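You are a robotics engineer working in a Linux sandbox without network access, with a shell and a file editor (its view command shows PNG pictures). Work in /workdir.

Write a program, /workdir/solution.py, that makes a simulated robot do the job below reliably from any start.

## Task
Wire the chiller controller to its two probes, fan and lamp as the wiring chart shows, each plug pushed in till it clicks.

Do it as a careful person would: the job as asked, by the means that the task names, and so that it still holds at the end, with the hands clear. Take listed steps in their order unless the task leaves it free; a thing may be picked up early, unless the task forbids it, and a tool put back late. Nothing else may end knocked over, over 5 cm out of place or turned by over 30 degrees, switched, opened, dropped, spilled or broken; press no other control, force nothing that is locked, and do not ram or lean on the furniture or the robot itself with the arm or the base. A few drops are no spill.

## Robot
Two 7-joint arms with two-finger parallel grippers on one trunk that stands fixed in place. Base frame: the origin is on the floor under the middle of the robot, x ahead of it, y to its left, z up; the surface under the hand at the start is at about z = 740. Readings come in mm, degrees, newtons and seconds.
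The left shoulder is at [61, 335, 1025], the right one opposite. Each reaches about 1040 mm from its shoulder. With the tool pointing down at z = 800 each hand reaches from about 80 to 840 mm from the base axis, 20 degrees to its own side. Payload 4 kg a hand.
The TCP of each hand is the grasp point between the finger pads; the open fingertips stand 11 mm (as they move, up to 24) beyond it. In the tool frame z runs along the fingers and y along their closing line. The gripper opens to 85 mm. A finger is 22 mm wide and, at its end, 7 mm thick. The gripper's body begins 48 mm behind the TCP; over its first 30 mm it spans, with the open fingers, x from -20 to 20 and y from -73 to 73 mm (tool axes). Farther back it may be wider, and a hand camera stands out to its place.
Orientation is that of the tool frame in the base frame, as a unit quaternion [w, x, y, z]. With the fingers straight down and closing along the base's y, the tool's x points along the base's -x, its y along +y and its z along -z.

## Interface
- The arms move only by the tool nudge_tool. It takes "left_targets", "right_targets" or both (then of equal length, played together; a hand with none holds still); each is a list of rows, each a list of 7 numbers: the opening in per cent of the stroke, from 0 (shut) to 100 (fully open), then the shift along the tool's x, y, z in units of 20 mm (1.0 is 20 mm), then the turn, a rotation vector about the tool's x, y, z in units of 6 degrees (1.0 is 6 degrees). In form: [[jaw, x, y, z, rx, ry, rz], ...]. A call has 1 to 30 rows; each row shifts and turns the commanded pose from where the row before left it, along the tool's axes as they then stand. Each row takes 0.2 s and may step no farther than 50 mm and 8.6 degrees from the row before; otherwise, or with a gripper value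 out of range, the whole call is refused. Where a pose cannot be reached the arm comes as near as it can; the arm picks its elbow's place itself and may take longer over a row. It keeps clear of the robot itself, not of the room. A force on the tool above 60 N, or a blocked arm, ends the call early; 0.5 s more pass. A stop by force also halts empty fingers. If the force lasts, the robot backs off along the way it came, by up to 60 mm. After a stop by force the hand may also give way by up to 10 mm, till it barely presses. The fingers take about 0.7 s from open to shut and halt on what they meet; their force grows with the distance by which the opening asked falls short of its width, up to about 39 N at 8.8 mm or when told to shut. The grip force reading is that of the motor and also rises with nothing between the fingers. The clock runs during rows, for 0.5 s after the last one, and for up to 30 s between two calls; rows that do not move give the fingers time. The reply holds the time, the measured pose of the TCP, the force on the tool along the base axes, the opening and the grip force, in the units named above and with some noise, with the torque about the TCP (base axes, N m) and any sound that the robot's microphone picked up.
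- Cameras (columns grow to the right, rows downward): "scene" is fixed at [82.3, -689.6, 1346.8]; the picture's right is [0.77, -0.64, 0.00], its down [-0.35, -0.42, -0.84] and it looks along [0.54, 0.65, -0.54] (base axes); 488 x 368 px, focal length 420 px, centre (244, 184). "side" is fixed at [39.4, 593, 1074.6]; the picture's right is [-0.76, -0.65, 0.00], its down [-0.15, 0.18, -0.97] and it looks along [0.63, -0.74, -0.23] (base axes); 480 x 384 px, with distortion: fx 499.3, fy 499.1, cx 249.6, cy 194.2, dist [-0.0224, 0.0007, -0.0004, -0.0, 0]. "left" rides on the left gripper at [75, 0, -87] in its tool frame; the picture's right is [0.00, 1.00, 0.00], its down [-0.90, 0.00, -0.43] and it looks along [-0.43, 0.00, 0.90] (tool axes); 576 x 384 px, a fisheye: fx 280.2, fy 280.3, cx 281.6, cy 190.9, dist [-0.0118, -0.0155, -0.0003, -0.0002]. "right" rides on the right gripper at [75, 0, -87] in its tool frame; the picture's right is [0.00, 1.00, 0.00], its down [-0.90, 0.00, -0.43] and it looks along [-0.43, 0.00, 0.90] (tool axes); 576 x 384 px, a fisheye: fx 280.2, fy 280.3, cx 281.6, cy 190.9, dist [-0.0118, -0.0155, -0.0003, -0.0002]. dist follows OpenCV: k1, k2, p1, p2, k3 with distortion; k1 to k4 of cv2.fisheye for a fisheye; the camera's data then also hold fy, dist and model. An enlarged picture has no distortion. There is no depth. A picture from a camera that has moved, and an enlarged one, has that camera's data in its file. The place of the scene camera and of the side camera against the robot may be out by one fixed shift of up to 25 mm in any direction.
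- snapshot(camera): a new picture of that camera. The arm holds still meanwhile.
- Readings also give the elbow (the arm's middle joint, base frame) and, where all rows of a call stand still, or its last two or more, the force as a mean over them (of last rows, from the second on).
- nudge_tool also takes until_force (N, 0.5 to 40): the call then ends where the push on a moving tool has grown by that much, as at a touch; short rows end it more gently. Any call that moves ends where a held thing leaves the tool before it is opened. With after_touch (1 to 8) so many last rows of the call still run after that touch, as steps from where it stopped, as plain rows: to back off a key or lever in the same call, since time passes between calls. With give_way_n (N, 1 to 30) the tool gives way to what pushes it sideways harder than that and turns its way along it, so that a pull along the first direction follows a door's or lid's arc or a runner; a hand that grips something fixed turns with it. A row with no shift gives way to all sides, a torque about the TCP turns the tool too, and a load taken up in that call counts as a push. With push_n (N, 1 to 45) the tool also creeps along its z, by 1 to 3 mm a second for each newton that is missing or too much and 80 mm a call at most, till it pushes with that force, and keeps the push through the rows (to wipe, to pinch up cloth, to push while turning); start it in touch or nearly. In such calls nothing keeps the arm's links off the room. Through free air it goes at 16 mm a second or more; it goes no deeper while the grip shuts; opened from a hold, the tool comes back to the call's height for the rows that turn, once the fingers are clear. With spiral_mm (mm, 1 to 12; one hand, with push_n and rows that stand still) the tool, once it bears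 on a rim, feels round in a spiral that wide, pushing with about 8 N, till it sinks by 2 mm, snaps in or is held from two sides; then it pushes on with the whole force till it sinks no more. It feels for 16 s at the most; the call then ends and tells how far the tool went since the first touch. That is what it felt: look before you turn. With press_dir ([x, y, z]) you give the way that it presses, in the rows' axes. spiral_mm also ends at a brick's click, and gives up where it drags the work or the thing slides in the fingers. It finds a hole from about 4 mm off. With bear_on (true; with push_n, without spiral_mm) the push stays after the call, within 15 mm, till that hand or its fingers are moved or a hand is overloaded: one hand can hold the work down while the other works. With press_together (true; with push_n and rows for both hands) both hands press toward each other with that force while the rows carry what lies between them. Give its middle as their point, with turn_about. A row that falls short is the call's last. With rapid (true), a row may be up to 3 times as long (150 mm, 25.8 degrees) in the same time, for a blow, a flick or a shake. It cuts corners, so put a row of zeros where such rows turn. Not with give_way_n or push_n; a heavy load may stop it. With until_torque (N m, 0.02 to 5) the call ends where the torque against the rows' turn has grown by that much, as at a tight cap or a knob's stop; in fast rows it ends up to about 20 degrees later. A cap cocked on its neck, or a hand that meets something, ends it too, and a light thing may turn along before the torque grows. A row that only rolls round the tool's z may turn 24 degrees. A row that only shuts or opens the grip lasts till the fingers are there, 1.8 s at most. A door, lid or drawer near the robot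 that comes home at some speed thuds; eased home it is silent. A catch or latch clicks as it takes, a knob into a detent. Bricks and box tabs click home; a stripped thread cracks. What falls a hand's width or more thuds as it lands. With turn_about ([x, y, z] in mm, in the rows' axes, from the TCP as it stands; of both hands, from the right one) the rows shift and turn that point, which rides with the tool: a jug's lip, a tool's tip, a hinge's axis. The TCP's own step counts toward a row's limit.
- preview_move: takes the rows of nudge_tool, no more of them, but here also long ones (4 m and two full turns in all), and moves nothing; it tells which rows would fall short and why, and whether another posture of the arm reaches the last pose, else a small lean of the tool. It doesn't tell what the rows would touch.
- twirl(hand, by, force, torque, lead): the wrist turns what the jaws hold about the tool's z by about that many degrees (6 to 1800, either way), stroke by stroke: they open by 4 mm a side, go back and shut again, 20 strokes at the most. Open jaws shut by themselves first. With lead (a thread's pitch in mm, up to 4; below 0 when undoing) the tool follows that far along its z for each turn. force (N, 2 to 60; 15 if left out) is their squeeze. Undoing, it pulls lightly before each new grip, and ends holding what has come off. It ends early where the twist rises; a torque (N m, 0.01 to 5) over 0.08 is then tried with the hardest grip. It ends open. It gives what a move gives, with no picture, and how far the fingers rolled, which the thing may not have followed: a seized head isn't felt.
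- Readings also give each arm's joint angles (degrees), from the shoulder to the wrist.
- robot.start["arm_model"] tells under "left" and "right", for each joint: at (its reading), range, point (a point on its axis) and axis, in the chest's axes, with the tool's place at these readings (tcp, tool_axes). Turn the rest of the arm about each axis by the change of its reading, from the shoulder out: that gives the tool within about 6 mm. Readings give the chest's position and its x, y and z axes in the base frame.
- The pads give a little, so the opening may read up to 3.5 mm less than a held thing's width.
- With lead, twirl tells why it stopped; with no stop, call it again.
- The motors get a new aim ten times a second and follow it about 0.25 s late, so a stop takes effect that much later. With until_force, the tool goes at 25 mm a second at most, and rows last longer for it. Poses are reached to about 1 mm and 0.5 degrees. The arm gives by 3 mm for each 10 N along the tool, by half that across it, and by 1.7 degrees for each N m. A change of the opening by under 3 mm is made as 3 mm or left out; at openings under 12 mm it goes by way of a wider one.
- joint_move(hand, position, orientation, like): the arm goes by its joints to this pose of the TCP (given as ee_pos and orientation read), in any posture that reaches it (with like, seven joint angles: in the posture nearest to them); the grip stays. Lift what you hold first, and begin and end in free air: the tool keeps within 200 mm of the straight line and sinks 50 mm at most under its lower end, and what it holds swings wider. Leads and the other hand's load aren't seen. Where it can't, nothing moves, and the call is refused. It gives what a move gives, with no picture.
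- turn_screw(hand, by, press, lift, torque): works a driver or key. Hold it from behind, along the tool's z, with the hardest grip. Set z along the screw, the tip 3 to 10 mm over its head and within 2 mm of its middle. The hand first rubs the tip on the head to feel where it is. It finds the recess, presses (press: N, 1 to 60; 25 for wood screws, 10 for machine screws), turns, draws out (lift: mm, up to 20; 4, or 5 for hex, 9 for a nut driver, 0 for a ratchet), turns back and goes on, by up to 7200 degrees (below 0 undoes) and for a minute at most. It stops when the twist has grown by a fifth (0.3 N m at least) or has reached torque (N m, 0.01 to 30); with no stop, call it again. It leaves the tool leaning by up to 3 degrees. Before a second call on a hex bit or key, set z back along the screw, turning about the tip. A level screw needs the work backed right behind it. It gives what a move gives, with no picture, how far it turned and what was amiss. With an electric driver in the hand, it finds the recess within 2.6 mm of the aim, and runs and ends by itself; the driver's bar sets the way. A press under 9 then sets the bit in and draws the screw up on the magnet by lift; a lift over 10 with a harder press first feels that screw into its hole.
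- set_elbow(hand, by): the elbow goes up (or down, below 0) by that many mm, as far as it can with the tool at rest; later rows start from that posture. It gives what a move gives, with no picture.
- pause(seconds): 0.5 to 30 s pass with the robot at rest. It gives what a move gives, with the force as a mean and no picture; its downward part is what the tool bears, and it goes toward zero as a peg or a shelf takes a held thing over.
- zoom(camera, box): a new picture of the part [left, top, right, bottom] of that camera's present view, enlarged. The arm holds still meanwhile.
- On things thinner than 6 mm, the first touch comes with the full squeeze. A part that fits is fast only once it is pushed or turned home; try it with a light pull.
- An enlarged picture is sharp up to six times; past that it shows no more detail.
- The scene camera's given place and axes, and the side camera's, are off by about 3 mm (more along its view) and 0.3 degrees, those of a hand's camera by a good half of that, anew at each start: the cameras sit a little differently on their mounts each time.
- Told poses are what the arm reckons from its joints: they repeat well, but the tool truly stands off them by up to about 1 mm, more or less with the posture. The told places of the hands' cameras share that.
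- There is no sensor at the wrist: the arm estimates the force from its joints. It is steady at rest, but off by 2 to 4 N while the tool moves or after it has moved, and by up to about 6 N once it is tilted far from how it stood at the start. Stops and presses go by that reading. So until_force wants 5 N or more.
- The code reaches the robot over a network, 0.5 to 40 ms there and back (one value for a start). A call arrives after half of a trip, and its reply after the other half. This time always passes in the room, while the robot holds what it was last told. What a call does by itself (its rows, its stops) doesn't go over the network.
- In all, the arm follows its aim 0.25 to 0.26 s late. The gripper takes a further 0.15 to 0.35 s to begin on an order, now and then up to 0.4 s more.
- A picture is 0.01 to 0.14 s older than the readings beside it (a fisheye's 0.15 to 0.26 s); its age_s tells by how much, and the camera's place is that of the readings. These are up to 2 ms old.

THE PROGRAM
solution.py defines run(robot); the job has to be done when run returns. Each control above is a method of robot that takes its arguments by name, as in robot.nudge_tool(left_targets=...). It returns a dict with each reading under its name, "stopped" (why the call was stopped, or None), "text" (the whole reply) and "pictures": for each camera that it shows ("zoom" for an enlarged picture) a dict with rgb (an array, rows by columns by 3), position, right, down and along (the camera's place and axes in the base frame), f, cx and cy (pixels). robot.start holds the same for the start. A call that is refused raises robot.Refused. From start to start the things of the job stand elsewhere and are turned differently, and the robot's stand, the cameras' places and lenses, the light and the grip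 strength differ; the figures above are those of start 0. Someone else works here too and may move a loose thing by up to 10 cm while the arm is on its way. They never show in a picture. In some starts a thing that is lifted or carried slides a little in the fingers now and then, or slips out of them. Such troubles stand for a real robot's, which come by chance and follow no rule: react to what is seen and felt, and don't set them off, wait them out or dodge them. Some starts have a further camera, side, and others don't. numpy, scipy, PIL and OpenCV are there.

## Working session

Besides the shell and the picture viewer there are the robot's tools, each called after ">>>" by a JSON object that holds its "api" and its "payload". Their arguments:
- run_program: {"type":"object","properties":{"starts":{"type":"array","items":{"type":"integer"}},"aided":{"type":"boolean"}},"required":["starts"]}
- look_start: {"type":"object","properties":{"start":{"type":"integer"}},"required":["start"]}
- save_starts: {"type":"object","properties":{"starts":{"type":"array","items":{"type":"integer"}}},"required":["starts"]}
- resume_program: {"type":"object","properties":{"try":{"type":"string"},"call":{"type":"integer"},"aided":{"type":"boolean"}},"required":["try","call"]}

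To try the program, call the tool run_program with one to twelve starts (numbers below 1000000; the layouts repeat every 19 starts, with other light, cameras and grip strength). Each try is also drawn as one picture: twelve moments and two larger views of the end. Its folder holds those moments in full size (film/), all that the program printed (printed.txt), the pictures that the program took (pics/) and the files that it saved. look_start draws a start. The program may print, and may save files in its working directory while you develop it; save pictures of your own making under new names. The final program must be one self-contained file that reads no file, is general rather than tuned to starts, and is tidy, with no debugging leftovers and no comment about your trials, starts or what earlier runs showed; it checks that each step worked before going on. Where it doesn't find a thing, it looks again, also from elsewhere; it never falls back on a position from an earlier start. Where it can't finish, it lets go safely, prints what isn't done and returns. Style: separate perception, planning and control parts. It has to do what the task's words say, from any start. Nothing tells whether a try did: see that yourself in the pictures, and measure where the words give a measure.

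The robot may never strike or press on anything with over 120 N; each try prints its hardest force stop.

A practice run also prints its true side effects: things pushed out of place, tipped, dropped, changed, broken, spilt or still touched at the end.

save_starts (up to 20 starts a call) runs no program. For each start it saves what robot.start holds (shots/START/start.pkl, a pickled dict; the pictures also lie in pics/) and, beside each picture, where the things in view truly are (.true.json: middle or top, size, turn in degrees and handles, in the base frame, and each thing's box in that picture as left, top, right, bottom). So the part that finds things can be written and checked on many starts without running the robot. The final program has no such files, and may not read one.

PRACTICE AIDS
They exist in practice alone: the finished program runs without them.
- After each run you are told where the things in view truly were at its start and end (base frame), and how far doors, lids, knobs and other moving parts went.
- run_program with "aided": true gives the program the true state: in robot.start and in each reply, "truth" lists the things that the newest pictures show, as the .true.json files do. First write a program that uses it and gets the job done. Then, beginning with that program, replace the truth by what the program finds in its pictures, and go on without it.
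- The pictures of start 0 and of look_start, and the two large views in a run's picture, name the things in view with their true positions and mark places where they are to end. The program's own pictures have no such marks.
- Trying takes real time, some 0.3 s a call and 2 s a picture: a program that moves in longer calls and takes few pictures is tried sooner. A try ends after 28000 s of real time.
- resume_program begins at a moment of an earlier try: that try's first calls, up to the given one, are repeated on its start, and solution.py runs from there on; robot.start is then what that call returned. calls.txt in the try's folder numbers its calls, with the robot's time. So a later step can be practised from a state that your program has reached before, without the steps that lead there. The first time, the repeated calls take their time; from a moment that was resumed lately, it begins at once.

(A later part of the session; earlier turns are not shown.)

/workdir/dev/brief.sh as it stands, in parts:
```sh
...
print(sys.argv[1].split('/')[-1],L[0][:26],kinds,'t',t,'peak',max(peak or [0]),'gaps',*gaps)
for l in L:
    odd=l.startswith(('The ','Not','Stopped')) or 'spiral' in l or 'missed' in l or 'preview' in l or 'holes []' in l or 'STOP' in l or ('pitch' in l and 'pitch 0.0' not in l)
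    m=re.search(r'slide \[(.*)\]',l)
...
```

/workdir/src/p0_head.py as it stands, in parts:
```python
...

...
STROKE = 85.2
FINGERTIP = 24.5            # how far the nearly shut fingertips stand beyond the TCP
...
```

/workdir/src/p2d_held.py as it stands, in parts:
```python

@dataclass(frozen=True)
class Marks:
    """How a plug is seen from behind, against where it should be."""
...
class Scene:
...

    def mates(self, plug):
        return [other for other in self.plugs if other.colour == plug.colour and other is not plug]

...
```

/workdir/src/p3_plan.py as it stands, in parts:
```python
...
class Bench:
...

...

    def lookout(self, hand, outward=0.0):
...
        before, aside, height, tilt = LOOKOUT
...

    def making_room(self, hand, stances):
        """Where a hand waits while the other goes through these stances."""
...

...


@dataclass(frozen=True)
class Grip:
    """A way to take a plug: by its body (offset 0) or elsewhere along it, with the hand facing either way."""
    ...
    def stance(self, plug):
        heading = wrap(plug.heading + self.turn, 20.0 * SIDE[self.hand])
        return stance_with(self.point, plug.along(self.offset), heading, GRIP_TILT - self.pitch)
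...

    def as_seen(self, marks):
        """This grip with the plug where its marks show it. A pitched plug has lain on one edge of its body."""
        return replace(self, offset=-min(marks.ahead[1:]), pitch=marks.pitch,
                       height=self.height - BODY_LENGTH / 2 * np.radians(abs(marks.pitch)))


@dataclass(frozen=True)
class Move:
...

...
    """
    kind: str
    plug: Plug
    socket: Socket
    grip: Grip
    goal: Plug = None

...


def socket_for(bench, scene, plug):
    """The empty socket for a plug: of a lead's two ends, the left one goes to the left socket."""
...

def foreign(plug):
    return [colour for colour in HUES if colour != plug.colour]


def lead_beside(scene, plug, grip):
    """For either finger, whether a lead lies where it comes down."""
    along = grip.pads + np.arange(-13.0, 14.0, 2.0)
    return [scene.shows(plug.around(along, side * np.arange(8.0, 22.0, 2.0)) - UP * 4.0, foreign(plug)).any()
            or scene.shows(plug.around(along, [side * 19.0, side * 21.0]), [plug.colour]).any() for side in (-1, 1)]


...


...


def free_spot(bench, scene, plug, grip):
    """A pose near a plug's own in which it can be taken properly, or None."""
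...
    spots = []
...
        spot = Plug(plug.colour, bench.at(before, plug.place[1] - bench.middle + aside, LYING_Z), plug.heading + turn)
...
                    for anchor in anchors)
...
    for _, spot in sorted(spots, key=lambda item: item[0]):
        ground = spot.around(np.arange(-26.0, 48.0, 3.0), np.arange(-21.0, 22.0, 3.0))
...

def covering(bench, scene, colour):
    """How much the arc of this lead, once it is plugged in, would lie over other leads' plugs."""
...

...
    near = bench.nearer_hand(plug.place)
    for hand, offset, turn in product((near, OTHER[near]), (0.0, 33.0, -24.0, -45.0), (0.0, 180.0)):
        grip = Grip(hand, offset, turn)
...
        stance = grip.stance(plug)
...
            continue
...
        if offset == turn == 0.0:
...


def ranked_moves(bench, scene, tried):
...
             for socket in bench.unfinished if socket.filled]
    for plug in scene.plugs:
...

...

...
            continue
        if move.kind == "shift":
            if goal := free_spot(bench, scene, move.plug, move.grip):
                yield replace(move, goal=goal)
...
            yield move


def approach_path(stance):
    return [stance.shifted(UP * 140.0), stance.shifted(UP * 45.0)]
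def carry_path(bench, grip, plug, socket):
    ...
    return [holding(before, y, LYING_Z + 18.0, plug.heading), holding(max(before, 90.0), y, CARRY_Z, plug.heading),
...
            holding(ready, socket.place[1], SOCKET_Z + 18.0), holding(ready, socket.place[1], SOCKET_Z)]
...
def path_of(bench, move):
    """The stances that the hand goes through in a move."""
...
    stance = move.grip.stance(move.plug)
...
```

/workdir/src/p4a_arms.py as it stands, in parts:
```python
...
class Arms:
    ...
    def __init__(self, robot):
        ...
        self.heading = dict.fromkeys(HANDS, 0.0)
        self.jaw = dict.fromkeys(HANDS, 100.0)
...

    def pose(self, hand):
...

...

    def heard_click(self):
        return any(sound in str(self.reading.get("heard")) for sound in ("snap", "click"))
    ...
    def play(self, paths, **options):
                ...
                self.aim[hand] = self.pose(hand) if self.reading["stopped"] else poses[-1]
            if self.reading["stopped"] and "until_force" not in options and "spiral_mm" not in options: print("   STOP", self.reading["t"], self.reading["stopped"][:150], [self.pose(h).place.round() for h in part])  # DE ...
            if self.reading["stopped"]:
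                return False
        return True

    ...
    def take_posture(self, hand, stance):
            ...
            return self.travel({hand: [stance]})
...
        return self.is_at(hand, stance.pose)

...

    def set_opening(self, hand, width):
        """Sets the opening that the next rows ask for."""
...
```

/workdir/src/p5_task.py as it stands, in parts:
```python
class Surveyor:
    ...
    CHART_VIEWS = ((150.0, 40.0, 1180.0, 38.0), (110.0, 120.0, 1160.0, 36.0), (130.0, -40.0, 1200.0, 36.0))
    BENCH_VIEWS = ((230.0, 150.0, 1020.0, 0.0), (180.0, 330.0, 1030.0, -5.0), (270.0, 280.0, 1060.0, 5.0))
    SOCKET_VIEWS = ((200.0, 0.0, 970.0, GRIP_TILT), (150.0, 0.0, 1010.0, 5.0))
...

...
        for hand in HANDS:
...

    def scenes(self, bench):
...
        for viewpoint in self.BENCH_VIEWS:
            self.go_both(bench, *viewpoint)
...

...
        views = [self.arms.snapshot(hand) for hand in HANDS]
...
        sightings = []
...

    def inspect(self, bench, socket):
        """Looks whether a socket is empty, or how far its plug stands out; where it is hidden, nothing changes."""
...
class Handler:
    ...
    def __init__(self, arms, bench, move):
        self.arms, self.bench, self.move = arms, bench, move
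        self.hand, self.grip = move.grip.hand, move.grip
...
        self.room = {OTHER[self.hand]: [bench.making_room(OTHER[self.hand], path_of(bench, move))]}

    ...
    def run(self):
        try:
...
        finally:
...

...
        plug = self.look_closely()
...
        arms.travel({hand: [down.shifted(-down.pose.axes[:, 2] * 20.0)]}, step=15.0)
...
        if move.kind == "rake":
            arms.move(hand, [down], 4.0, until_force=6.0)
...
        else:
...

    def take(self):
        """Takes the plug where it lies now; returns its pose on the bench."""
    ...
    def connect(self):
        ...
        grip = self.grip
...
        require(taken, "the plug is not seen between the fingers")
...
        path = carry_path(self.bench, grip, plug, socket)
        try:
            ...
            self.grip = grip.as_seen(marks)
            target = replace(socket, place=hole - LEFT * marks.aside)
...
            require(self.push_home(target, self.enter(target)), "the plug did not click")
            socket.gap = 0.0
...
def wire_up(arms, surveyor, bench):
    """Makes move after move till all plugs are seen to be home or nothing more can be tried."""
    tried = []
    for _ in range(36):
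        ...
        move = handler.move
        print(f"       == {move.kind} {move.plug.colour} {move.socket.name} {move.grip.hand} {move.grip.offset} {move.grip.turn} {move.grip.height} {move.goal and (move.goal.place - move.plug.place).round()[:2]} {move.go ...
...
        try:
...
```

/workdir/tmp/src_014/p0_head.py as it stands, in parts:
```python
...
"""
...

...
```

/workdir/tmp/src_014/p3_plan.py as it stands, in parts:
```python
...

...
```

```bash
cd /workdir && python3 - <<'E'
exec(open('/workdir/dev/ed.py').read())
sub('p0_head.py','''# The gripper, in the tool frame.
''','''# The arms, and the gripper in the tool frame.
SHOULDER = np.array([61.0, 335.0, 1025.0])      # the left one
WRIST = np.array([0.0, 0.0, -310.0])
REACH = (256.0, 720.0)      # from shoulder to wrist
''')
between('p2d_held.py','''    def mates(self''',None,'''    def mates(self, plug):
        return [other for other in self.plugs if other.colour == plug.colour and other is not plug]

    def plug_at(self, points, but):
        """A plug, other than the one left out, that lies where one of these points is; or None."""
        points = np.reshape(points, (-1, 1, 3))
        return next((plug for plug in self.plugs if plug is not but
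                     and distance(points, plug.along(np.linspace(-18.0, 40.0, 15))).min() < 10.0), None)
''')
between('p3_plan.py','''    def viewpoint(''','''    def making_room''','''    def viewpoint(self, before, aside, height, tilt, heading=0.0):
        return stance_with(CAMERA_AT, self.at(before, aside, height), heading, tilt)

    def lookout(self, hand, outward=0.0):
        """Where a hand waits and looks down on its half of the bench, or stands that much farther out."""
        before, aside, height, tilt = LOOKOUT
        return self.viewpoint(before, (aside + outward) * SIDE[hand], height + 0.4 * outward, tilt,
                              0.15 * outward * SIDE[hand])

''')
sub('p3_plan.py','''@dataclass(frozen=True)
class Grip:''','''def is_within_reach(hand, stance):
    return REACH[0] < np.linalg.norm(stance.pose.to_base(WRIST) - SHOULDER * [1.0, SIDE[hand], 1.0]) < REACH[1]


@dataclass(frozen=True)
class Grip:''')
sub('p3_plan.py','''wrap(plug.heading + self.turn, 125.0 * SIDE[self.hand])''','''wrap(plug.heading + self.turn, 20.0 * SIDE[self.hand])''')
between('p3_plan.py','''    """What to do next with a plug''','''def socket_for''','''    """What to do next with a plug.

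    "connect" takes it to its socket and "press" pushes it home there. The others bring it to `goal`:
    "shift" carries it, "rake" pulls it along from behind and "drag" slides it under the fingertips.
    """
    kind: str
    plug: Plug
    socket: Socket
    grip: Grip
    goal: Plug = None

    def repeats(self, other):
        return (self.kind == other.kind and replace(other.grip, height=self.grip.height) == self.grip
                and self.plug.colour == other.plug.colour and distance(self.plug.place, other.plug.place) < 6.0)


''')
between('p3_plan.py','''def foreign(plug)''','''def covering''','''def foreign(plug):
    return [colour for colour in HUES if colour != plug.colour]


def lead_beside(scene, plug, grip):
    """For either finger, whether a lead lies where it comes down."""
    along = grip.pads + np.arange(-13.0, 14.0, 2.0)
    return [scene.shows(plug.around(along, side * np.arange(8.0, 22.0, 2.0)) - UP * 4.0, foreign(plug)).any()
            or scene.shows(plug.around(along, [side * 19.0, side * 21.0]), [plug.colour]).any() for side in (-1, 1)]


def lead_over(scene, plug, middle):
    """Whether another lead lies over a plug, within a finger's breadth round this place along it."""
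    top = plug.around(middle + np.arange(-14.0, 15.0, 2.0), [-2.0, 0.0, 2.0]) + UP * 6.0
    return scene.shows(top, foreign(plug)).any()


def plug_beside(scene, plug, grip):
    """The other plug that lies where a finger is to come down, or None."""
    return scene.plug_at(plug.around(grip.pads + np.arange(-14.0, 15.0, 2.0), [-16.0, 16.0]), but=plug)


def free_spot(bench, scene, plug, grip):
    """A pose near a plug's own in which it can be taken properly, or None."""
    proper = Grip(bench.nearer_hand(plug.place))
    anchors = [socket.place for socket in bench.sockets if socket.colour == plug.colour and socket.filled]
    spots = []
    for before, aside, turn in product(range(85, 200, 16), range(-144, 145, 16), (0, -45, 45, -90, 90)):
        spot = Plug(plug.colour, bench.at(before, plug.place[1] - bench.middle + aside, LYING_Z), plug.heading + turn)
        moved = distance(spot.place, plug.place) + 0.7 * abs(turn)
        drawn_out = not grip.offset or (spot.place - plug.place) @ level(plug.heading) * np.sign(grip.offset) > 40.0
        slack = all(distance(spot.place, anchor) < max(LEAD_LENGTH - 80.0, distance(plug.place, anchor))
                    for anchor in anchors)
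        handy = -45.0 < wrap(spot.heading) * SIDE[proper.hand] < 125.0
        if moved > 15.0 and drawn_out and slack and handy and abs(spot.place[1] - bench.middle) < 300.0:
            spots.append((moved, spot))
    for _, spot in sorted(spots, key=lambda item: item[0]):
        ground = spot.around(np.arange(-26.0, 48.0, 3.0), np.arange(-21.0, 22.0, 3.0))
        if (abs(grip.stance(spot).heading - grip.stance(plug).heading) < 100.0
                and not scene.shows(ground, foreign(plug)).any()
                and all(is_within_reach(way.hand, way.stance(spot)) and bench.clears(way.stance(spot), GRIP_OPENING + 12.0)
                        for way in (grip, proper))):
            return spot
    return None


def pushing_stance(bench, kind, plug):
    """The fingertips on the bench behind a plug, for a "rake", or flat on its top, for a "drag".

    They go as far in as the boxes allow; None if that is not far enough.
    """
    heading = float(np.clip(wrap(2.0 * (plug.heading + 90.0)) / 2.0, -25.0, 25.0))
    if kind == "rake":
        stances = (stance_with(HEEL, plug.along(-3.0) + level(heading) * behind - UP * 5.0, heading, 20.0)
                   for behind in (14.0, 12.0))
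    else:
        stances = (stance_with(HEEL, plug.along(-1.0) - level(heading) * short + UP * BODY_WIDTH / 2, heading, 2.0)
                   for short in range(8, 25))
    return next((stance for stance in stances if bench.clears(stance, RAKE_OPENING)), None)


def way_off_boxes(bench, scene, plug):
    """The shift that gives the hand room at a plug, and leaves some for those that lie behind it."""
    lane = [other.place[0] - plug.place[0] for other in scene.plugs
            if other is not plug and abs(other.place[1] - plug.place[1]) < 60.0]
    wanted = 84.0 + 40.0 * sum(behind > 0.0 for behind in lane) - (bench.face - plug.place[0])
    return -AHEAD * max(min([wanted] + [-behind - 34.0 for behind in lane if behind < 0.0]), 24.0)


def pushes_for(bench, scene, plug, socket):
    """The pushes that would take a plug off the boxes or away from another plug, each with its cost."""
    grip = Grip(bench.nearer_hand(plug.place))
    if not bench.clears(grip.stance(plug), GRIP_OPENING):
        urgency = -10.0 - (bench.face - plug.place[0]) / 20.0
        goal = replace(plug, place=plug.place + way_off_boxes(bench, scene, plug))
        if not scene.plug_at(grid(plug.place, AHEAD, LEFT, [14.0, 24.0, 34.0], [-14.0, 0.0, 14.0]), but=plug):
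            yield urgency, Move("rake", plug, socket, grip, goal)
        yield urgency + 0.3 + 4.0 * lead_over(scene, plug, 0.0), Move("drag", plug, socket, grip, goal)
    elif other := plug_beside(scene, plug, grip):
        aside = level(plug.heading + 90.0)
        goal = replace(plug, place=plug.place + aside * np.copysign(28.0, (plug.place - other.place) @ aside))
        if bench.clears(grip.stance(goal), GRIP_OPENING):
            yield 5.0 + 4.0 * lead_over(scene, plug, 0.0), Move("drag", plug, socket, grip, goal)


''')
between('p3_plan.py','''def moves_for''','''def approach_path''','''def grips_for(bench, scene, plug, socket):
    """The moves that begin by taking a plug, each with its cost."""
    near = bench.nearer_hand(plug.place)
    for hand, offset, turn in product((near, OTHER[near]), (0.0, 33.0, -24.0, -45.0), (0.0, 180.0)):
        grip = Grip(hand, offset, turn)
        beside = sum(lead_beside(scene, plug, grip))
        grip = replace(grip, height=HIGH_GRIP if beside and offset == 0.0 else LOW_GRIP)
        stance = grip.stance(plug)
        if not bench.clears(stance, GRIP_OPENING):
            continue
        blocked = lead_over(scene, plug, grip.pads) or plug_beside(scene, plug, grip) is not None
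        cost = turn_cost(bench, scene, plug, socket) + 1.5 * (hand != near) + abs(stance.heading) / 300.0 + 8.0 * blocked
        if offset == turn == 0.0:
            yield cost + 0.3 * beside, Move("connect", plug, socket, grip)
        yield cost + 4.0 + abs(offset) / 40.0 + (1.5 if offset else 0.3) * beside, Move("shift", plug, socket, grip)


def ranked_moves(bench, scene, tried):
    """All moves, the most promising first; those that are like the ones tried before fall behind."""
    moves = [(-20.0, Move("press", socket.plug(socket.gap), socket, Grip(bench.nearer_hand(socket.place))))
             for socket in bench.unfinished if socket.filled]
    for plug in scene.plugs:
        if socket := socket_for(bench, scene, plug):
            moves += [*pushes_for(bench, scene, plug, socket), *grips_for(bench, scene, plug, socket)]

    def rank(item):
        cost, move = item
        return cost + sum(2.5 * move.repeats(other) + 0.2 * (move.socket is other.socket) for other in tried)

    for _, move in sorted(moves, key=rank):
        if sum(move.repeats(other) for other in tried) >= 3:
            continue
        if move.kind == "shift":
            if goal := free_spot(bench, scene, move.plug, move.grip):
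                yield replace(move, goal=goal)
        elif move.kind not in ("rake", "drag") or pushing_stance(bench, move.kind, move.plug):
            yield move


''')
sub('p3_plan.py','''holding(np.clip(before, 95.0, 130.0), y + swing, CARRY_Z), holding(95.0, socket.place[1], CARRY_Z),''','''holding(90.0, y + swing, CARRY_Z), holding(90.0, socket.place[1], CARRY_Z),''')
sub('p3_plan.py','''    if move.kind == "rake":
        stance = rake_stance(bench, move.plug)
        return [stance.shifted(UP * 140.0), stance, stance.shifted(-AHEAD * 60.0)]''','''    if move.kind in ("rake", "drag"):
        stance = pushing_stance(bench, move.kind, move.plug)
        return [*approach_path(stance), stance, stance.shifted((move.goal.place - move.plug.place) * 1.3)]''')

# ---- control
sub('p4a_arms.py','''        self.jaw = dict.fromkeys(HANDS, 100.0)
''','''        self.jaw = dict.fromkeys(HANDS, 100.0)
        self.posture = {hand: self.joints(hand) for hand in HANDS}
''')
sub('p4a_arms.py','''    def heard_click(self)''','''    def joints(self, hand):
        return np.array(self.reading[hand + "_joint angles"], float)

    def heard_click(self)''')
sub('p4a_arms.py','''            if self.reading["stopped"]:
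                return False
''','''            if self.reading["stopped"] and "until_force" not in options and "spiral_mm" not in options: print("   STOP", self.reading["t"], self.reading["stopped"][:150], [self.pose(h).place.round() for h in part])  # DEV
            if self.reading["stopped"]:
                return False
''')
between('p4a_arms.py','''        self.aim[hand], self.heading[hand] = self.pose(hand), stance.heading''','''    def set_opening''','''        if self.reading["stopped"]: print("   STOP joint_move", self.reading["t"], self.reading["stopped"][:150])  # DEV
        self.aim[hand], self.heading[hand], self.posture[hand] = self.pose(hand), stance.heading, self.joints(hand)
        return self.is_at(hand, stance.pose)

    def has_left_posture(self, hand):
        return np.abs(self.joints(hand) - self.posture[hand]).max() > 30.0

''')
between('p5_task.py','''    def scenes(''','''    def inspect''','''    def go_to_lookouts(self, bench):
        """Takes the hands to their lookouts, and unwinds an arm whose joints have wandered."""
        self.go_both(bench, *LOOKOUT)
        print("       joints", *[self.arms.joints(hand).round().astype(int) for hand in HANDS])  # DEV
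        for hand in HANDS:
            if self.arms.has_left_posture(hand):
                self.arms.take_posture(hand, bench.lookout(hand))

    def scenes(self, bench):
        """The loose plugs, as seen from the lookouts and then from other viewpoints."""
        self.go_to_lookouts(bench)
        yield self.scene(bench)
        for viewpoint in self.BENCH_VIEWS:
            self.go_both(bench, *viewpoint)
            yield self.scene(bench)

    def scene(self, bench):
        views = [self.arms.snapshot(hand) for hand in HANDS]
        seated = [socket.plug(socket.gap).place for socket in bench.sockets if socket.filled]
        sightings = []
        for hand, view in zip(HANDS, views):
            behind_seated = [view.hit(view.project(place), UP * LYING_Z, UP) for place in seated]
            sightings += [(abs(plug.place[1] - view.place[1]), plug) for plug in find_plugs(view, bench.half(hand))
                          if all(distance(plug.place, place) > 14.0 for place in behind_seated)]
        return Scene(distinct([plug for _, plug in sorted(sightings, key=lambda item: item[0])]), views)

''')
sub('p5_task.py','''(LOOKOUT, (230.0, 150.0''','''((230.0, 150.0''')
sub('p5_task.py','''            {"connect": self.connect, "shift": self.shift, "rake": self.rake, "press": self.press}[self.move.kind]()''',
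'''            {"connect": self.connect, "press": self.press, "shift": self.shift,
             "rake": self.push_along, "drag": self.push_along}[self.move.kind]()''')
between('p5_task.py','''    def rake(self)''','''    def take(self)''','''    def push_along(self):
        """Rakes or drags a plug over the bench with the fingertips."""
        arms, hand, move = self.arms, self.hand, self.move
        self.approach(pushing_stance(self.bench, move.kind, move.plug).shifted(-AHEAD * 15.0), RAKE_OPENING)
        plug = self.look_closely()
        down = pushing_stance(self.bench, move.kind, plug) or pushing_stance(self.bench, move.kind, move.plug)
        arms.travel({hand: [down.shifted(-down.pose.axes[:, 2] * 20.0)]}, step=15.0)
        way = move.goal.place - move.plug.place
        if move.kind == "rake":
            arms.move(hand, [down], 4.0, until_force=6.0)
            start, way = arms.stance(hand), way + unit(way) * 6.0
        else:
            require(not arms.move(hand, [down.shifted(-UP * 7.0)], 3.0, until_force=6.0), "the fingers missed the plug")
            start, way = arms.stance(hand).shifted(-UP * 2.5), way * 1.3
        self.say(f"{move.kind} heel {(arms.pose(hand).to_base(HEEL) - plug.place).round(1)} way {way.round()}")  # DEV
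        end = start.shifted(way)
        arms.move(hand, [start, end, end.shifted(UP * 8.0 - unit(way) * 3.0)], 4.0)

''')
sub('p5_task.py','''        _, taken = self.look_at_held(grip)
        require(taken, "the plug is not seen between the fingers")
''','''        view, taken = self.look_at_held(grip)
        require(taken, "the plug is not seen between the fingers")
        require(not is_covered(view, plug), "another lead lies on the plug")
''')
sub('p5_task.py','''    tried = Counter()''','''    tried = []''')
sub('p5_task.py','''        tried[move.key] += 1''','''        tried.append(move)''')
sub('p5_task.py','''            surveyor.inspect(bench, move.socket)
''','''            if handler.was_at_socket:
                surveyor.inspect(bench, move.socket)
''')
sub('p5_task.py','''        self.hand, self.grip = move.grip.hand, move.grip
''','''        self.hand, self.grip = move.grip.hand, move.grip
        self.was_at_socket = move.kind == "press"
''')
sub('p5_task.py','''            target = replace(socket, place=hole - LEFT * marks.aside)
''','''            target = replace(socket, place=hole - LEFT * marks.aside)
            self.was_at_socket = True
''')
sub('p5_task.py','''        surveyor.go_both(bench, *LOOKOUT)
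    except''','''        surveyor.go_to_lookouts(bench)
    except''')
sub('p5_task.py''',''' {move.goal or ''}")''',''' {move.goal and (move.goal.place - move.plug.place).round()[:2]} {move.goal and round(move.goal.heading - move.plug.heading)}")''')
sub('p0_head.py','''from collections import Counter
''','')
E
sed -i "s/or 'behind False' in l/or 'STOP' in l/" dev/brief.sh; dev/build.sh dev/quiet.py
```

```text
1441 solution.py
```

>>> {"api": "run_program", "payload": {"starts": [7,11,12,13]}}

```text
start 7: the program ran to its end; ended at 584 s after 540 calls; force stops 0; side effects: none; picture: runs/017_start7/film.png
truly, at the start (base frame, mm): green lead middle [246.0, 101.0, 743.0]; green plug middle [235.0, 358.0, 747.0], turned -94.0 degrees; green plug middle [257.0, -156.0, 747.0], turned -94.0 degrees; blue lead middle [311.0, 148.0, 743.0]; blue plug middle [309.0, 405.0, 747.0], turned -108.0 degrees; blue plug middle [312.0, -109.0, 747.0], turned -73.0 degrees; red lead middle [355.0, 46.0, 743.0]; red plug middle [338.0, 302.0, 747.0], turned -74.0 degrees; red plug middle [372.0, -211.0, 747.0], turned -78.0 degrees; yellow lead middle [368.0, 14.0, 744.0]; yellow plug middle [383.0, 251.0, 747.0], turned -113.0 degrees; yellow plug middle [315.0, -229.0, 747.0], turned -126.0 degrees; wiring chart middle [734.0, 137.0, 873.0], turned -84.0 degrees
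truly, at the end (base frame, mm): green lead middle [335.0, 259.0, 757.0]; green plug middle [458.0, 390.0, 776.0], turned -176.0 degrees; green plug middle [459.0, 124.0, 776.0], turned -148.0 degrees; blue lead middle [334.0, 156.0, 756.0]; blue plug middle [459.0, 280.0, 776.0], turned -5.0 degrees; blue plug middle [459.0, 28.0, 776.0], turned 92.0 degrees; red lead middle [338.0, 41.0, 755.0]; red plug middle [459.0, 172.0, 776.0], turned 18.0 degrees; red plug middle [459.0, -80.0, 776.0], turned 137.0 degrees; yellow lead middle [343.0, -28.0, 758.0]; yellow plug middle [459.0, 76.0, 776.0], turned 45.0 degrees; yellow plug middle [458.0, -190.0, 776.0], turned 118.0 degrees; valve ball middle [418.0, -420.0, 766.0], turned 90.0 degrees; valve ball middle [468.0, -420.0, 766.0], turned 90.0 degrees; valve body middle [343.0, -459.0, 768.0], turned -90.0 degrees
Done: all eight plugs are home.

start 11: the program ran to its end; ended at 309 s after 266 calls; force stops 0; side effects: none; picture: runs/017_start11/film.png
truly, at the start (base frame, mm): green lead middle [345.0, -153.0, 743.0]; green plug middle [296.0, 99.0, 747.0], turned -81.0 degrees; green plug middle [386.0, -406.0, 747.0], turned -90.0 degrees; blue lead middle [324.0, -16.0, 744.0]; blue plug middle [301.0, 235.0, 747.0], turned -100.0 degrees; blue plug middle [322.0, -267.0, 747.0], turned -149.0 degrees; red lead middle [448.0, -115.0, 743.0]; red plug middle [463.0, 141.0, 747.0], turned -99.0 degrees; red plug middle [430.0, -372.0, 747.0], turned -88.0 degrees; yellow lead middle [424.0, 31.0, 743.0]; yellow plug middle [386.0, 285.0, 747.0], turned -83.0 degrees; yellow plug middle [463.0, -223.0, 747.0], turned -81.0 degrees; wiring chart middle [785.0, 105.0, 873.0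], turned -78.0 degrees
truly, at the end (base frame, mm): green lead middle [385.0, 158.0, 755.0]; green plug middle [509.0, 290.0, 776.0], turned 65.0 degrees; green plug middle [509.0, 24.0, 776.0], turned 70.0 degrees; blue lead middle [384.0, 54.0, 756.0]; blue plug middle [509.0, 180.0, 776.0], turned 67.0 degrees; blue plug middle [509.0, -72.0, 776.0], turned -173.0 degrees; red lead middle [386.0, -61.0, 755.0]; red plug middle [508.0, 72.0, 776.0], turned 13.0 degrees; red plug middle [509.0, -180.0, 776.0], turned 143.0 degrees; yellow lead middle [391.0, -140.0, 754.0]; yellow plug middle [509.0, -24.0, 776.0], turned 6.0 degrees; yellow plug middle [509.0, -290.0, 776.0], turned -117.0 degrees; valve ball middle [468.0, -520.0, 766.0], turned 90.0 degrees; valve ball middle [518.0, -520.0, 766.0], turned 90.0 degrees; valve body middle [393.0, -559.0, 768.0], turned -90.0 degrees
Done: all eight plugs are home.

start 12: the program ran to its end; ended at 285 s after 242 calls; force stops 0; side effects: none; picture: runs/017_start12/film.png
truly, at the start (base frame, mm): green lead middle [295.0, -32.0, 743.0]; green plug middle [311.0, 225.0, 747.0], turned -100.0 degrees; green plug middle [278.0, -288.0, 747.0], turned -101.0 degrees; blue lead middle [349.0, 97.0, 743.0]; blue plug middle [351.0, 354.0, 747.0], turned -107.0 degrees; blue plug middle [345.0, -160.0, 747.0], turned -85.0 degrees; red lead middle [422.0, -49.0, 743.0]; red plug middle [403.0, 207.0, 747.0], turned -87.0 degrees; red plug middle [440.0, -305.0, 747.0], turned -79.0 degrees; yellow lead middle [449.0, 36.0, 743.0]; yellow plug middle [409.0, 290.0, 747.0], turned -79.0 degrees; yellow plug middle [490.0, -218.0, 747.0], turned -85.0 degrees
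truly, at the end (base frame, mm): green lead middle [385.0, 211.0, 757.0]; green plug middle [509.0, 340.0, 776.0], turned -17.0 degrees; green plug middle [509.0, 74.0, 776.0], turned -52.0 degrees; blue lead middle [384.0, 107.0, 756.0]; blue plug middle [509.0, 230.0, 776.0], turned 51.0 degrees; blue plug middle [509.0, -22.0, 776.0], turned -95.0 degrees; red lead middle [385.0, -3.0, 754.0]; red plug middle [509.0, 122.0, 776.0], turned 35.0 degrees; red plug middle [509.0, -130.0, 776.0], turned 123.0 degrees; yellow lead middle [387.0, -101.0, 756.0]; yellow plug middle [509.0, 26.0, 776.0], turned 56.0 degrees; yellow plug middle [508.0, -240.0, 776.0], turned -172.0 degrees; valve ball middle [468.0, -470.0, 766.0], turned 90.0 degrees; valve ball middle [518.0, -470.0, 766.0], turned 90.0 degrees; valve body middle [393.0, -509.0, 768.0], turned -90.0 degrees
Done: all eight plugs are home.

start 13: the program ran to its end; ended at 341 s after 303 calls; force stops 0; side effects: none; picture: runs/017_start13/film.png
truly, at the start (base frame, mm): green lead middle [323.0, -135.0, 744.0]; green plug middle [349.0, 120.0, 747.0], turned -100.0 degrees; green plug middle [317.0, -392.0, 747.0], turned -107.0 degrees; blue lead middle [322.0, -44.0, 743.0]; blue plug middle [310.0, 212.0, 747.0], turned -123.0 degrees; blue plug middle [339.0, -300.0, 747.0], turned -80.0 degrees; red lead middle [485.0, -80.0, 744.0]; red plug middle [482.0, 176.0, 747.0], turned -62.0 degrees; red plug middle [490.0, -337.0, 747.0], turned -99.0 degrees; yellow lead middle [447.0, -102.0, 743.0]; yellow plug middle [449.0, 155.0, 747.0], turned -94.0 degrees; yellow plug middle [445.0, -359.0, 747.0], turned -87.0 degrees
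truly, at the end (base frame, mm): green lead middle [397.0, 79.0, 754.0]; green plug middle [509.0, 240.0, 776.0], turned 46.0 degrees; green plug middle [508.0, -26.0, 776.0], turned -149.0 degrees; blue lead middle [404.0, -34.0, 759.0]; blue plug middle [509.0, 130.0, 776.0], turned -76.0 degrees; blue plug middle [509.0, -122.0, 776.0], turned -160.0 degrees; red lead middle [401.0, -116.0, 754.0]; red plug middle [509.0, 22.0, 776.0], turned 42.0 degrees; red plug middle [509.0, -230.0, 776.0], turned 39.0 degrees; yellow lead middle [418.0, -159.0, 760.0]; yellow plug middle [509.0, -74.0, 776.0], turned -100.0 degrees; yellow plug middle [509.0, -340.0, 776.0], turned -90.0 degrees; valve ball middle [468.0, -570.0, 766.0], turned 90.0 degrees; valve ball middle [518.0, -570.0, 766.0], turned 90.0 degrees; valve body middle [393.0, -609.0, 768.0], turned -90.0 degrees
Done: all eight plugs are home.
```

```bash
cd /workdir && dev/brief.sh 017 | cut -c1-190 | awk 'NR<60'; grep joints runs/017_start7/log.txt runs/017_start11/log.txt -h | cut -c14-
```

```text
017_start7 face 464.7 middle 98.4 [(' rcccccccssssssssssssssc t 582.8 peak 22 gaps -1.5 -0.1 -1.2 -1.1 2.8 3.0 2.8 4.3
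       200.7    holes [array([-4.1,  1.8])] slide [1.2 1.2 2.2]
         preview: left hand would fall short: row 3, 4, 5, 6, 7, 9, 10, 11, 12 (row 3: joint 4 at its end (1 is at the shoulder); short by 43.0 mm and 0.0 d
         preview: left hand would fall short: row 1, 2, 3, 4, 5, 6 (row 1: joint 4 at its end (1 is at the shoulder); short by 3.0 mm and 1.0 degrees; anoth
         preview: right hand would fall short: row 7, 8, 9, 10 (row 7: joint 4 at its end (1 is at the shoulder); short by 28.0 mm and 0.0 degrees; no clear
         preview: left hand would fall short: row 1, 2, 3, 4, 5, 6 (row 1: joint 4 at its end (1 is at the shoulder); short by 3.0 mm and 1.0 degrees; anoth
         preview: left hand would fall short: row 3, 4, 5, 6, 7, 8, 9 (row 3: joint 6, 7 at its end (1 is at the shoulder); short by 22.0 mm and 19.0 degree
         preview: left hand would fall short: row 1, 2, 3, 4, 5, 6 (row 1: joint 4 at its end (1 is at the shoulder); short by 5.0 mm and 2.0 degrees; anoth
         preview: left hand would fall short: row 3, 4, 5, 6, 7, 8, 9 (row 3: the arm would meet the robot's body; short by 22.0 mm and 17.0 degrees; anothe
         preview: left hand would fall short: row 2, 3, 4, 5, 6 (row 2: joint 4 at its end (1 is at the shoulder); short by 91.0 mm and 0.0 degrees; another
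         preview: left hand would fall short: row 3, 4, 5, 6, 7, 8, 9 (row 3: joint 6, 7 at its end (1 is at the shoulder); short by 36.0 mm and 30.0 degree
         preview: left hand would fall short: row 1, 2, 3, 4, 5, 6 (row 1: joint 4 at its end (1 is at the shoulder); short by 4.0 mm and 1.0 degrees; anoth
         preview: left hand would fall short: row 3, 4, 5, 6, 7, 8, 9 (row 3: the arm would meet the robot's body; short by 18.0 mm and 13.0 degrees; anothe
         preview: right hand would fall short: row 6, 7 (row 6: joint 7 at its end (1 is at the shoulder); short by 6.0 mm and 5.0 degrees; no clear posture
         preview: right hand would fall short: row 3, 4, 5, 6, 7, 8 (row 3: joint 4, 6 at its end (1 is at the shoulder); short by 73.0 mm and 17.0 degrees;
         preview: left hand would fall short: row 2, 3, 4, 5, 7, 8, 9, 10 (row 2: joint 4 at its end (1 is at the shoulder); short by 22.0 mm and 0.0 degree
         preview: right hand would fall short: row 7, 8, 9, 10 (row 7: joint 4 at its end (1 is at the shoulder); short by 28.0 mm and 0.0 degrees; no clear
         preview: left hand would fall short: row 2, 3, 4, 5 (row 2: joint 4 at its end (1 is at the shoulder); short by 22.0 mm and 0.0 degrees; another po
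         preview: left hand would fall short: row 3, 4, 5, 6, 7, 8, 9 (row 3: joint 6, 7 at its end (1 is at the shoulder); short by 24.0 mm and 25.0 degree
         preview: left hand would fall short: row 3, 4 (row 3: joint 4, 7 at its end (1 is at the shoulder); short by 46.0 mm and 0.0 degrees; another postu
         preview: left hand would fall short: row 3, 4, 5, 6, 7, 8, 9 (row 3: joint 6, 7 at its end (1 is at the shoulder); short by 30.0 mm and 34.0 degree
         preview: left hand would fall short: row 2, 3, 4, 7, 8, 9, 10 (row 2: joint 4 at its end (1 is at the shoulder); short by 21.0 mm and 0.0 degrees; 
         preview: right hand would fall short: row 7, 8, 9, 10 (row 7: joint 4 at its end (1 is at the shoulder); short by 28.0 mm and 0.0 degrees; no clear
         preview: left hand would fall short: row 2, 3, 4, 5 (row 2: joint 4 at its end (1 is at the shoulder); short by 21.0 mm and 0.0 degrees; another po
         preview: left hand would fall short: row 3, 4, 5, 6, 7, 8, 9 (row 3: joint 6, 7 at its end (1 is at the shoulder); short by 14.0 mm and 14.0 degree
         preview: left hand would fall short: row 2, 3, 4, 5 (row 2: joint 4 at its end (1 is at the shoulder); short by 19.0 mm and 0.0 degrees; another po
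         preview: left hand would fall short: row 3, 4, 5, 6, 7, 8, 9 (row 3: joint 6, 7 at its end (1 is at the shoulder); short by 24.0 mm and 25.0 degree
         preview: left hand would fall short: row 2, 3, 4, 7, 8, 9, 10 (row 2: joint 4 at its end (1 is at the shoulder); short by 24.0 mm and 0.0 degrees; 
         preview: right hand would fall short: row 7, 8, 9, 10 (row 7: joint 4 at its end (1 is at the shoulder); short by 28.0 mm and 0.0 degrees; no clear
         preview: left hand would fall short: row 2, 3, 4, 5, 6 (row 2: joint 4 at its end (1 is at the shoulder); short by 24.0 mm and 0.0 degrees; another
         preview: left hand would fall short: row 3, 4, 5, 6, 7, 8, 9 (row 3: joint 6, 7 at its end (1 is at the shoulder); short by 19.0 mm and 18.0 degree
         preview: left hand would fall short: row 2, 3, 4, 5 (row 2: joint 4 at its end (1 is at the shoulder); short by 22.0 mm and 0.0 degrees; another po
         preview: left hand would fall short: row 3, 4, 5, 6, 7, 8, 9 (row 3: joint 6, 7 at its end (1 is at the shoulder); short by 27.0 mm and 29.0 degree
         missed ['right'] ['right hand out of reach, approached as far as the arm can: row 6 (row 6: joint 4, 6 at its end (1 is at the shoulder); short by 
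         missed ['right'] ['right hand out of reach, approached as far as the arm can: row 2 (row 2: joint 4, 6 at its end (1 is at the shoulder); short by 
         preview: left hand would fall short: row 2, 3, 4, 5, 6, 7, 8, 9, 10 (row 2: joint 4 at its end (1 is at the shoulder); short by 34.0 mm and 0.0 deg
         preview: right hand would fall short: row 7, 8, 9, 10 (row 7: joint 4 at its end (1 is at the shoulder); short by 25.0 mm and 0.0 degrees; no clear
         preview: left hand would fall short: row 2, 3, 4, 5, 6 (row 2: joint 4 at its end (1 is at the shoulder); short by 34.0 mm and 0.0 degrees; another
         preview: left hand would fall short: row 3, 4, 5, 6, 7, 8, 9 (row 3: joint 6, 7 at its end (1 is at the shoulder); short by 5.0 mm and 5.0 degrees;
         preview: left hand would fall short: row 2, 3, 4, 5, 6 (row 2: joint 4 at its end (1 is at the shoulder); short by 39.0 mm and 0.0 degrees; another
         preview: left hand would fall short: row 3, 4, 5, 6, 7, 8, 9 (row 3: joint 6, 7 at its end (1 is at the shoulder); short by 17.0 mm and 17.0 degree
         preview: left hand would fall short: row 2, 3, 4, 7, 8, 9, 10 (row 2: joint 4 at its end (1 is at the shoulder); short by 22.0 mm and 0.0 degrees; 
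         preview: right hand would fall short: row 7, 8, 9, 10 (row 7: joint 4 at its end (1 is at the shoulder); short by 28.0 mm and 0.0 degrees; no clear
         preview: left hand would fall short: row 2, 3, 4, 5 (row 2: joint 4 at its end (1 is at the shoulder); short by 22.0 mm and 0.0 degrees; another po
         preview: left hand would fall short: row 3, 4, 5, 6, 7, 8, 9 (row 3: joint 6, 7 at its end (1 is at the shoulder); short by 16.0 mm and 16.0 degree
         preview: left hand would fall short: row 2, 3, 4, 5 (row 2: joint 4 at its end (1 is at the shoulder); short by 22.0 mm and 0.0 degrees; another po
         preview: left hand would fall short: row 3, 4, 5, 6, 7, 8, 9 (row 3: joint 6, 7 at its end (1 is at the shoulder); short by 24.0 mm and 26.0 degree
         missed ['right'] ['right hand out of reach, approached as far as the arm can: row 5 (row 5: joint 7 at its end (1 is at the shoulder); short by 8.0
         missed ['right'] ['right hand out of reach, approached as far as the arm can: row 1 (row 1: joint 7 at its end (1 is at the shoulder); short by 15.
         preview: left hand would fall short: row 2, 3, 4, 5, 6, 7, 8, 9, 10 (row 2: joint 4 at its end (1 is at the shoulder); short by 36.0 mm and 0.0 deg
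         preview: right hand would fall short: row 7, 8, 9, 10 (row 7: joint 4 at its end (1 is at the shoulder); short by 28.0 mm and 0.0 degrees; no clear
         preview: left hand would fall short: row 2, 3, 4, 5, 6 (row 2: joint 4 at its end (1 is at the shoulder); short by 36.0 mm and 0.0 degrees; another
         preview: left hand would fall short: row 3, 4, 5, 6, 7, 8 (row 3: joint 6, 7 at its end (1 is at the shoulder); short by 27.0 mm and 30.0 degrees; 
         preview: left hand would fall short: row 2, 3, 4, 5, 6 (row 2: joint 4 at its end (1 is at the shoulder); short by 42.0 mm and 0.0 degrees; another
         preview: left hand would fall short: row 2, 3, 4 (row 2: joint 4 at its end (1 is at the shoulder); short by 22.0 mm and 0.0 degrees; another postu
         preview: left hand would fall short: row 3, 4, 5, 6, 7, 8, 9 (row 3: joint 6, 7 at its end (1 is at the shoulder); short by 22.0 mm and 23.0 degree
         preview: left hand would fall short: row 3, 4, 5, 6, 7, 8, 9 (row 3: joint 6, 7 at its end (1 is at the shoulder); short by 33.0 mm and 38.0 degree
         preview: left hand would fall short: row 2, 3, 4, 5, 6 (row 2: joint 4 at its end (1 is at the shoulder); short by 42.0 mm and 0.0 degrees; another
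         preview: left hand would fall short: row 3, 4, 5, 6, 7, 8, 9 (row 3: joint 6, 7 at its end (1 is at the shoulder); short by 15.0 mm and 15.0 degree
 [ -83   17 -100  112   18   72  158] [-25  28 -88 103  29  77 110]
 [ -76   29 -106  112   28   77  142] [-25  28 -88 103  29  77 110]
 [ -75   28 -104  112   28   77  142] [-25  27 -86 103  28  76 112]
 [ -76   28 -105  112   28   77  142] [-24  25 -84 103  26  76 114]
 [ -75   30 -105  112   29   78  141] [-24  26 -84 103  26  76 114]
 [ -77   27 -104  112   27   77  144] [-25  27 -86 103  28  76 112]
 [ -76   27 -104  112   27   77  144] [-24  27 -85 103  28  77 113]
 [ -76   27 -104  112   27   77  143] [-24  27 -86 103  28  76 112]
 [ -76   27 -104  112   27   76  144] [-25  29 -88 103  29  78 111]
 [ -76   27 -104  112   27   77  144] [-23  37 -97 103  37  84 100]
 [ -77   27 -104  112   27   76  144] [-24  33 -92 103  33  80 106]
 [ -77   26 -104  112   27   76  144] [-24  29 -88 103  29  78 110]
 [ -77   27 -105  112   27   76  144] [ -11   63 -120  103   55  110   74]
 [ -77   27 -104  112   27   76  144] [-24  29 -88 103  30  78 110]
 [ -77   26 -104  112   26   76  145] [ -15   55 -112  102   50  101   82]
 [ -77   27 -104  112   26   76  145] [-24  23 -81 103  24  74 117]
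 [ -77   26 -104  112   26   76  144] [-24  21 -78 103  22  73 119]
 [ -77   26 -104  112   26   76  145] [-23  20 -77 104  21  72 121]
 [ -77   26 -104  112   26   76  145] [-20  18 -71 103  18  72 125]
 [ -77   26 -104  112   26   76  145] [-22  19 -75 103  19  73 122]
 [ -77   26 -104  112   26   76  145] [ -17   53 -111  103   49   98   83]
 [ -78   26 -104  112   26   76  146] [-24  22 -79 103  22  74 119]
 [ -78   25 -104  112   26   76  146] [-23  22 -78 103  22  74 120]
 [ -81   21 -101  112   21   73  152] [-23  22 -78 103  22  74 119]
 [-125  -10 -131  103   -8   70  176] [-43  29 -88 103  30  78 128]
 [-43  28 -87 103  29  77 129] [-43  30 -89 103  31  78 128]
 [-43  27 -86 103  28  77 131] [-43  30 -89 103  31  79 128]
 [-43  27 -85 103  28  77 131] [-43  29 -88 103  29  78 130]
 [-41  23 -79 103  23  74 137] [-43  29 -87 103  29  78 129]
 [-43  27 -85 103  27  76 132] [-44  28 -88 103  29  77 129]
 [-43  29 -89 103  30  78 128] [-43  29 -88 103  30  78 129]
 [-42  30 -88 102  30  78 128] [-42  22 -79 103  23  74 138]
 [-43  26 -85 103  27  76 132] [-42  22 -79 103  23  74 137]
 [-42  26 -85 103  27  76 131] [-43  29 -88 103  29  78 130]
 [-42  29 -88 103  30  78 128] [-43  29 -87 103  29  78 129]
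 [-43  31 -90 103  32  79 126] [-43  28 -87 103  29  77 130]
```

```bash
cd /workdir && sed -i "s/or 'preview' in l//; s/^for l in L:/print('      previews failed',sum('preview' in l for l in L)) if any('preview' in l for l in L) else 0\nfor l in L:/" dev/brief.sh; dev/brief.sh 017 | cut -c1-170 | grep -v "missed"; grep " see \|== \|^The" runs/017_start7/log.txt | sed -n '15,50p' | paste - - | cut -c1-150
```

```text
017_start7 face 464.7 middle 98.4 [(' rcccccccssssssssssssssc t 582.8 peak 22 gaps -1.5 -0.1 -1.2 -1.1 2.8 3.0 2.8 4.3
      previews failed 109
       200.7    holes [array([-4.1,  1.8])] slide [1.2 1.2 2.2]
017_start11 face 514.9 middle -1.2 [(' rrcrccccccc t 307.7 peak 24 gaps 0.0 0.4 -0.2 -0.6 2.0 1.9 2.1 1.1
        54.5    marks [-1.8 -1.3  1.6] -1.1 pitch 5.3 width 14.0
        62.6    spiral 16.4 at [-13.6   0.4   1.8] stopped in row 2 (right hand): it sank and bears again, or is held from two sides; the commanded pose is 
017_start12 face 510.7 middle 51.3 [(' dcccccccc t 283.1 peak 16 gaps 1.1 0.6 0.9 0.6 -1.6 -0.8 -0.4 -0.9
017_start13 face 513.9 middle -49.6 [( drdrcccdrccccdc t 338.9 peak 23 gaps -0.6 -0.9 -0.8 0.2 0.8 0.6 1.2 1.5
 215.9 see g(208,-243,-87) g(226,247,93)	       == connect green PORT 2 right 0.0 0.0 2.6 None None
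 248.1 see g(229,245,58)	       == shift green AIR PROBE right -24.0 0.0 2.6 [ 32. -80.] 45
 269.1 see g(185,164,48)	       == shift green AIR PROBE right 0.0 0.0 2.6 [-12.   0.] 45
 288.5 see g(194,164,53)	       == shift green AIR PROBE right 0.0 0.0 2.6 [-3.  0.] 45
 308.1 see g(194,164,51)	       == shift green AIR PROBE right 0.0 180.0 2.6 [-3.  0.] 45
 336.8 see g(212,164,56)	       == shift green AIR PROBE right 0.0 0.0 2.6 [15.  0.] 45
 356.6 see g(195,165,53)	       == shift green AIR PROBE right 33.0 0.0 2.6 [30. 32.] 45
 380.4 see g(176,199,50)	       == shift green AIR PROBE right 0.0 0.0 2.6 [-5.  0.] 45
 399.8 see g(178,199,50)	       == shift green AIR PROBE right -24.0 0.0 2.6 [-19. -48.] 45
 419.9 see g(189,150,50)	       == shift green AIR PROBE right 0.0 0.0 2.6 [-8.  0.] 45
 439.4 see g(194,150,53)	       == shift green AIR PROBE right 0.0 180.0 2.6 [-3.  0.] 45
 460.7 see g(200,150,53)	       == shift green AIR PROBE right 0.0 0.0 2.6 [3. 0.] 45
 480.2 see g(194,151,52)	       == shift green AIR PROBE right 33.0 0.0 2.6 [29. 32.] 45
 503.5 see g(176,184,48)	       == shift green AIR PROBE right 0.0 0.0 2.6 [-5.  0.] 45
 522.9 see g(177,186,50)	       == shift green AIR PROBE right -24.0 0.0 2.6 [ 44. -96.] 0
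 542.0 see g(131,90,30)	       == connect green AIR PROBE left 0.0 0.0 2.6 None None
```

```bash
cd /workdir && python3 - <<'E'
exec(open('/workdir/dev/ed.py').read())
between('p3_plan.py','def free_spot','def pushing_stance','''def free_spot(bench, scene, plug, grip):
    """A pose near a plug's own in which it can be taken properly, or None."""
    proper = Grip(bench.nearer_hand(plug.place))
    anchors = [socket.place for socket in bench.sockets if socket.colour == plug.colour and socket.filled]

    def is_sound(spot):
        way = spot.place - plug.place
        drawn_out = not grip.offset or way @ level(plug.heading) * np.sign(grip.offset) > 40.0
        slack = all(distance(spot.place, anchor) < max(LEAD_LENGTH - 80.0, distance(plug.place, anchor))
                    for anchor in anchors)
        handy = -45.0 < wrap(spot.heading) * SIDE[proper.hand] < 125.0 and abs(spot.place[1] - bench.middle) < 300.0
        return drawn_out and slack and handy and np.linalg.norm(way) > 20.0

    def is_free(spot):
        # The stiff lead may turn the plug back once it is let go.
        later = [proper.stance(replace(spot, heading=heading)) for heading in (spot.heading, plug.heading, 0.0)]
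        ground = spot.around(np.arange(-26.0, 48.0, 3.0), np.arange(-21.0, 22.0, 3.0))
        return (abs(grip.stance(spot).heading - grip.stance(plug).heading) < 100.0
                and is_within_reach(grip.hand, grip.stance(spot))
                and all(is_within_reach(proper.hand, stance) for stance in later)
                and not scene.shows(ground, foreign(plug)).any()
                and all(bench.clears(stance, GRIP_OPENING + 12.0) for stance in (grip.stance(spot), later[0])))

    spots = [Plug(plug.colour, bench.at(before, plug.place[1] - bench.middle + aside, LYING_Z), plug.heading + turn)
             for before, aside, turn in product(range(85, 200, 16), range(-192, 193, 16), (0, -45, 45, -90, 90))]
    spots.sort(key=lambda spot: distance(spot.place, plug.place) + 1.5 * abs(spot.heading - plug.heading))
    return next(filter(is_free, filter(is_sound, spots)), None)


''')
between('p3_plan.py','''    def as_seen''','''@dataclass(frozen=True)
class Move''','''    def as_seen(self, marks):
        """This grip with the plug where its marks show it."""
        return replace(self, offset=-marks.ahead.mean(), pitch=marks.pitch)


''')
E
dev/build.sh dev/quiet.py
```

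```text
1445 solution.py
```

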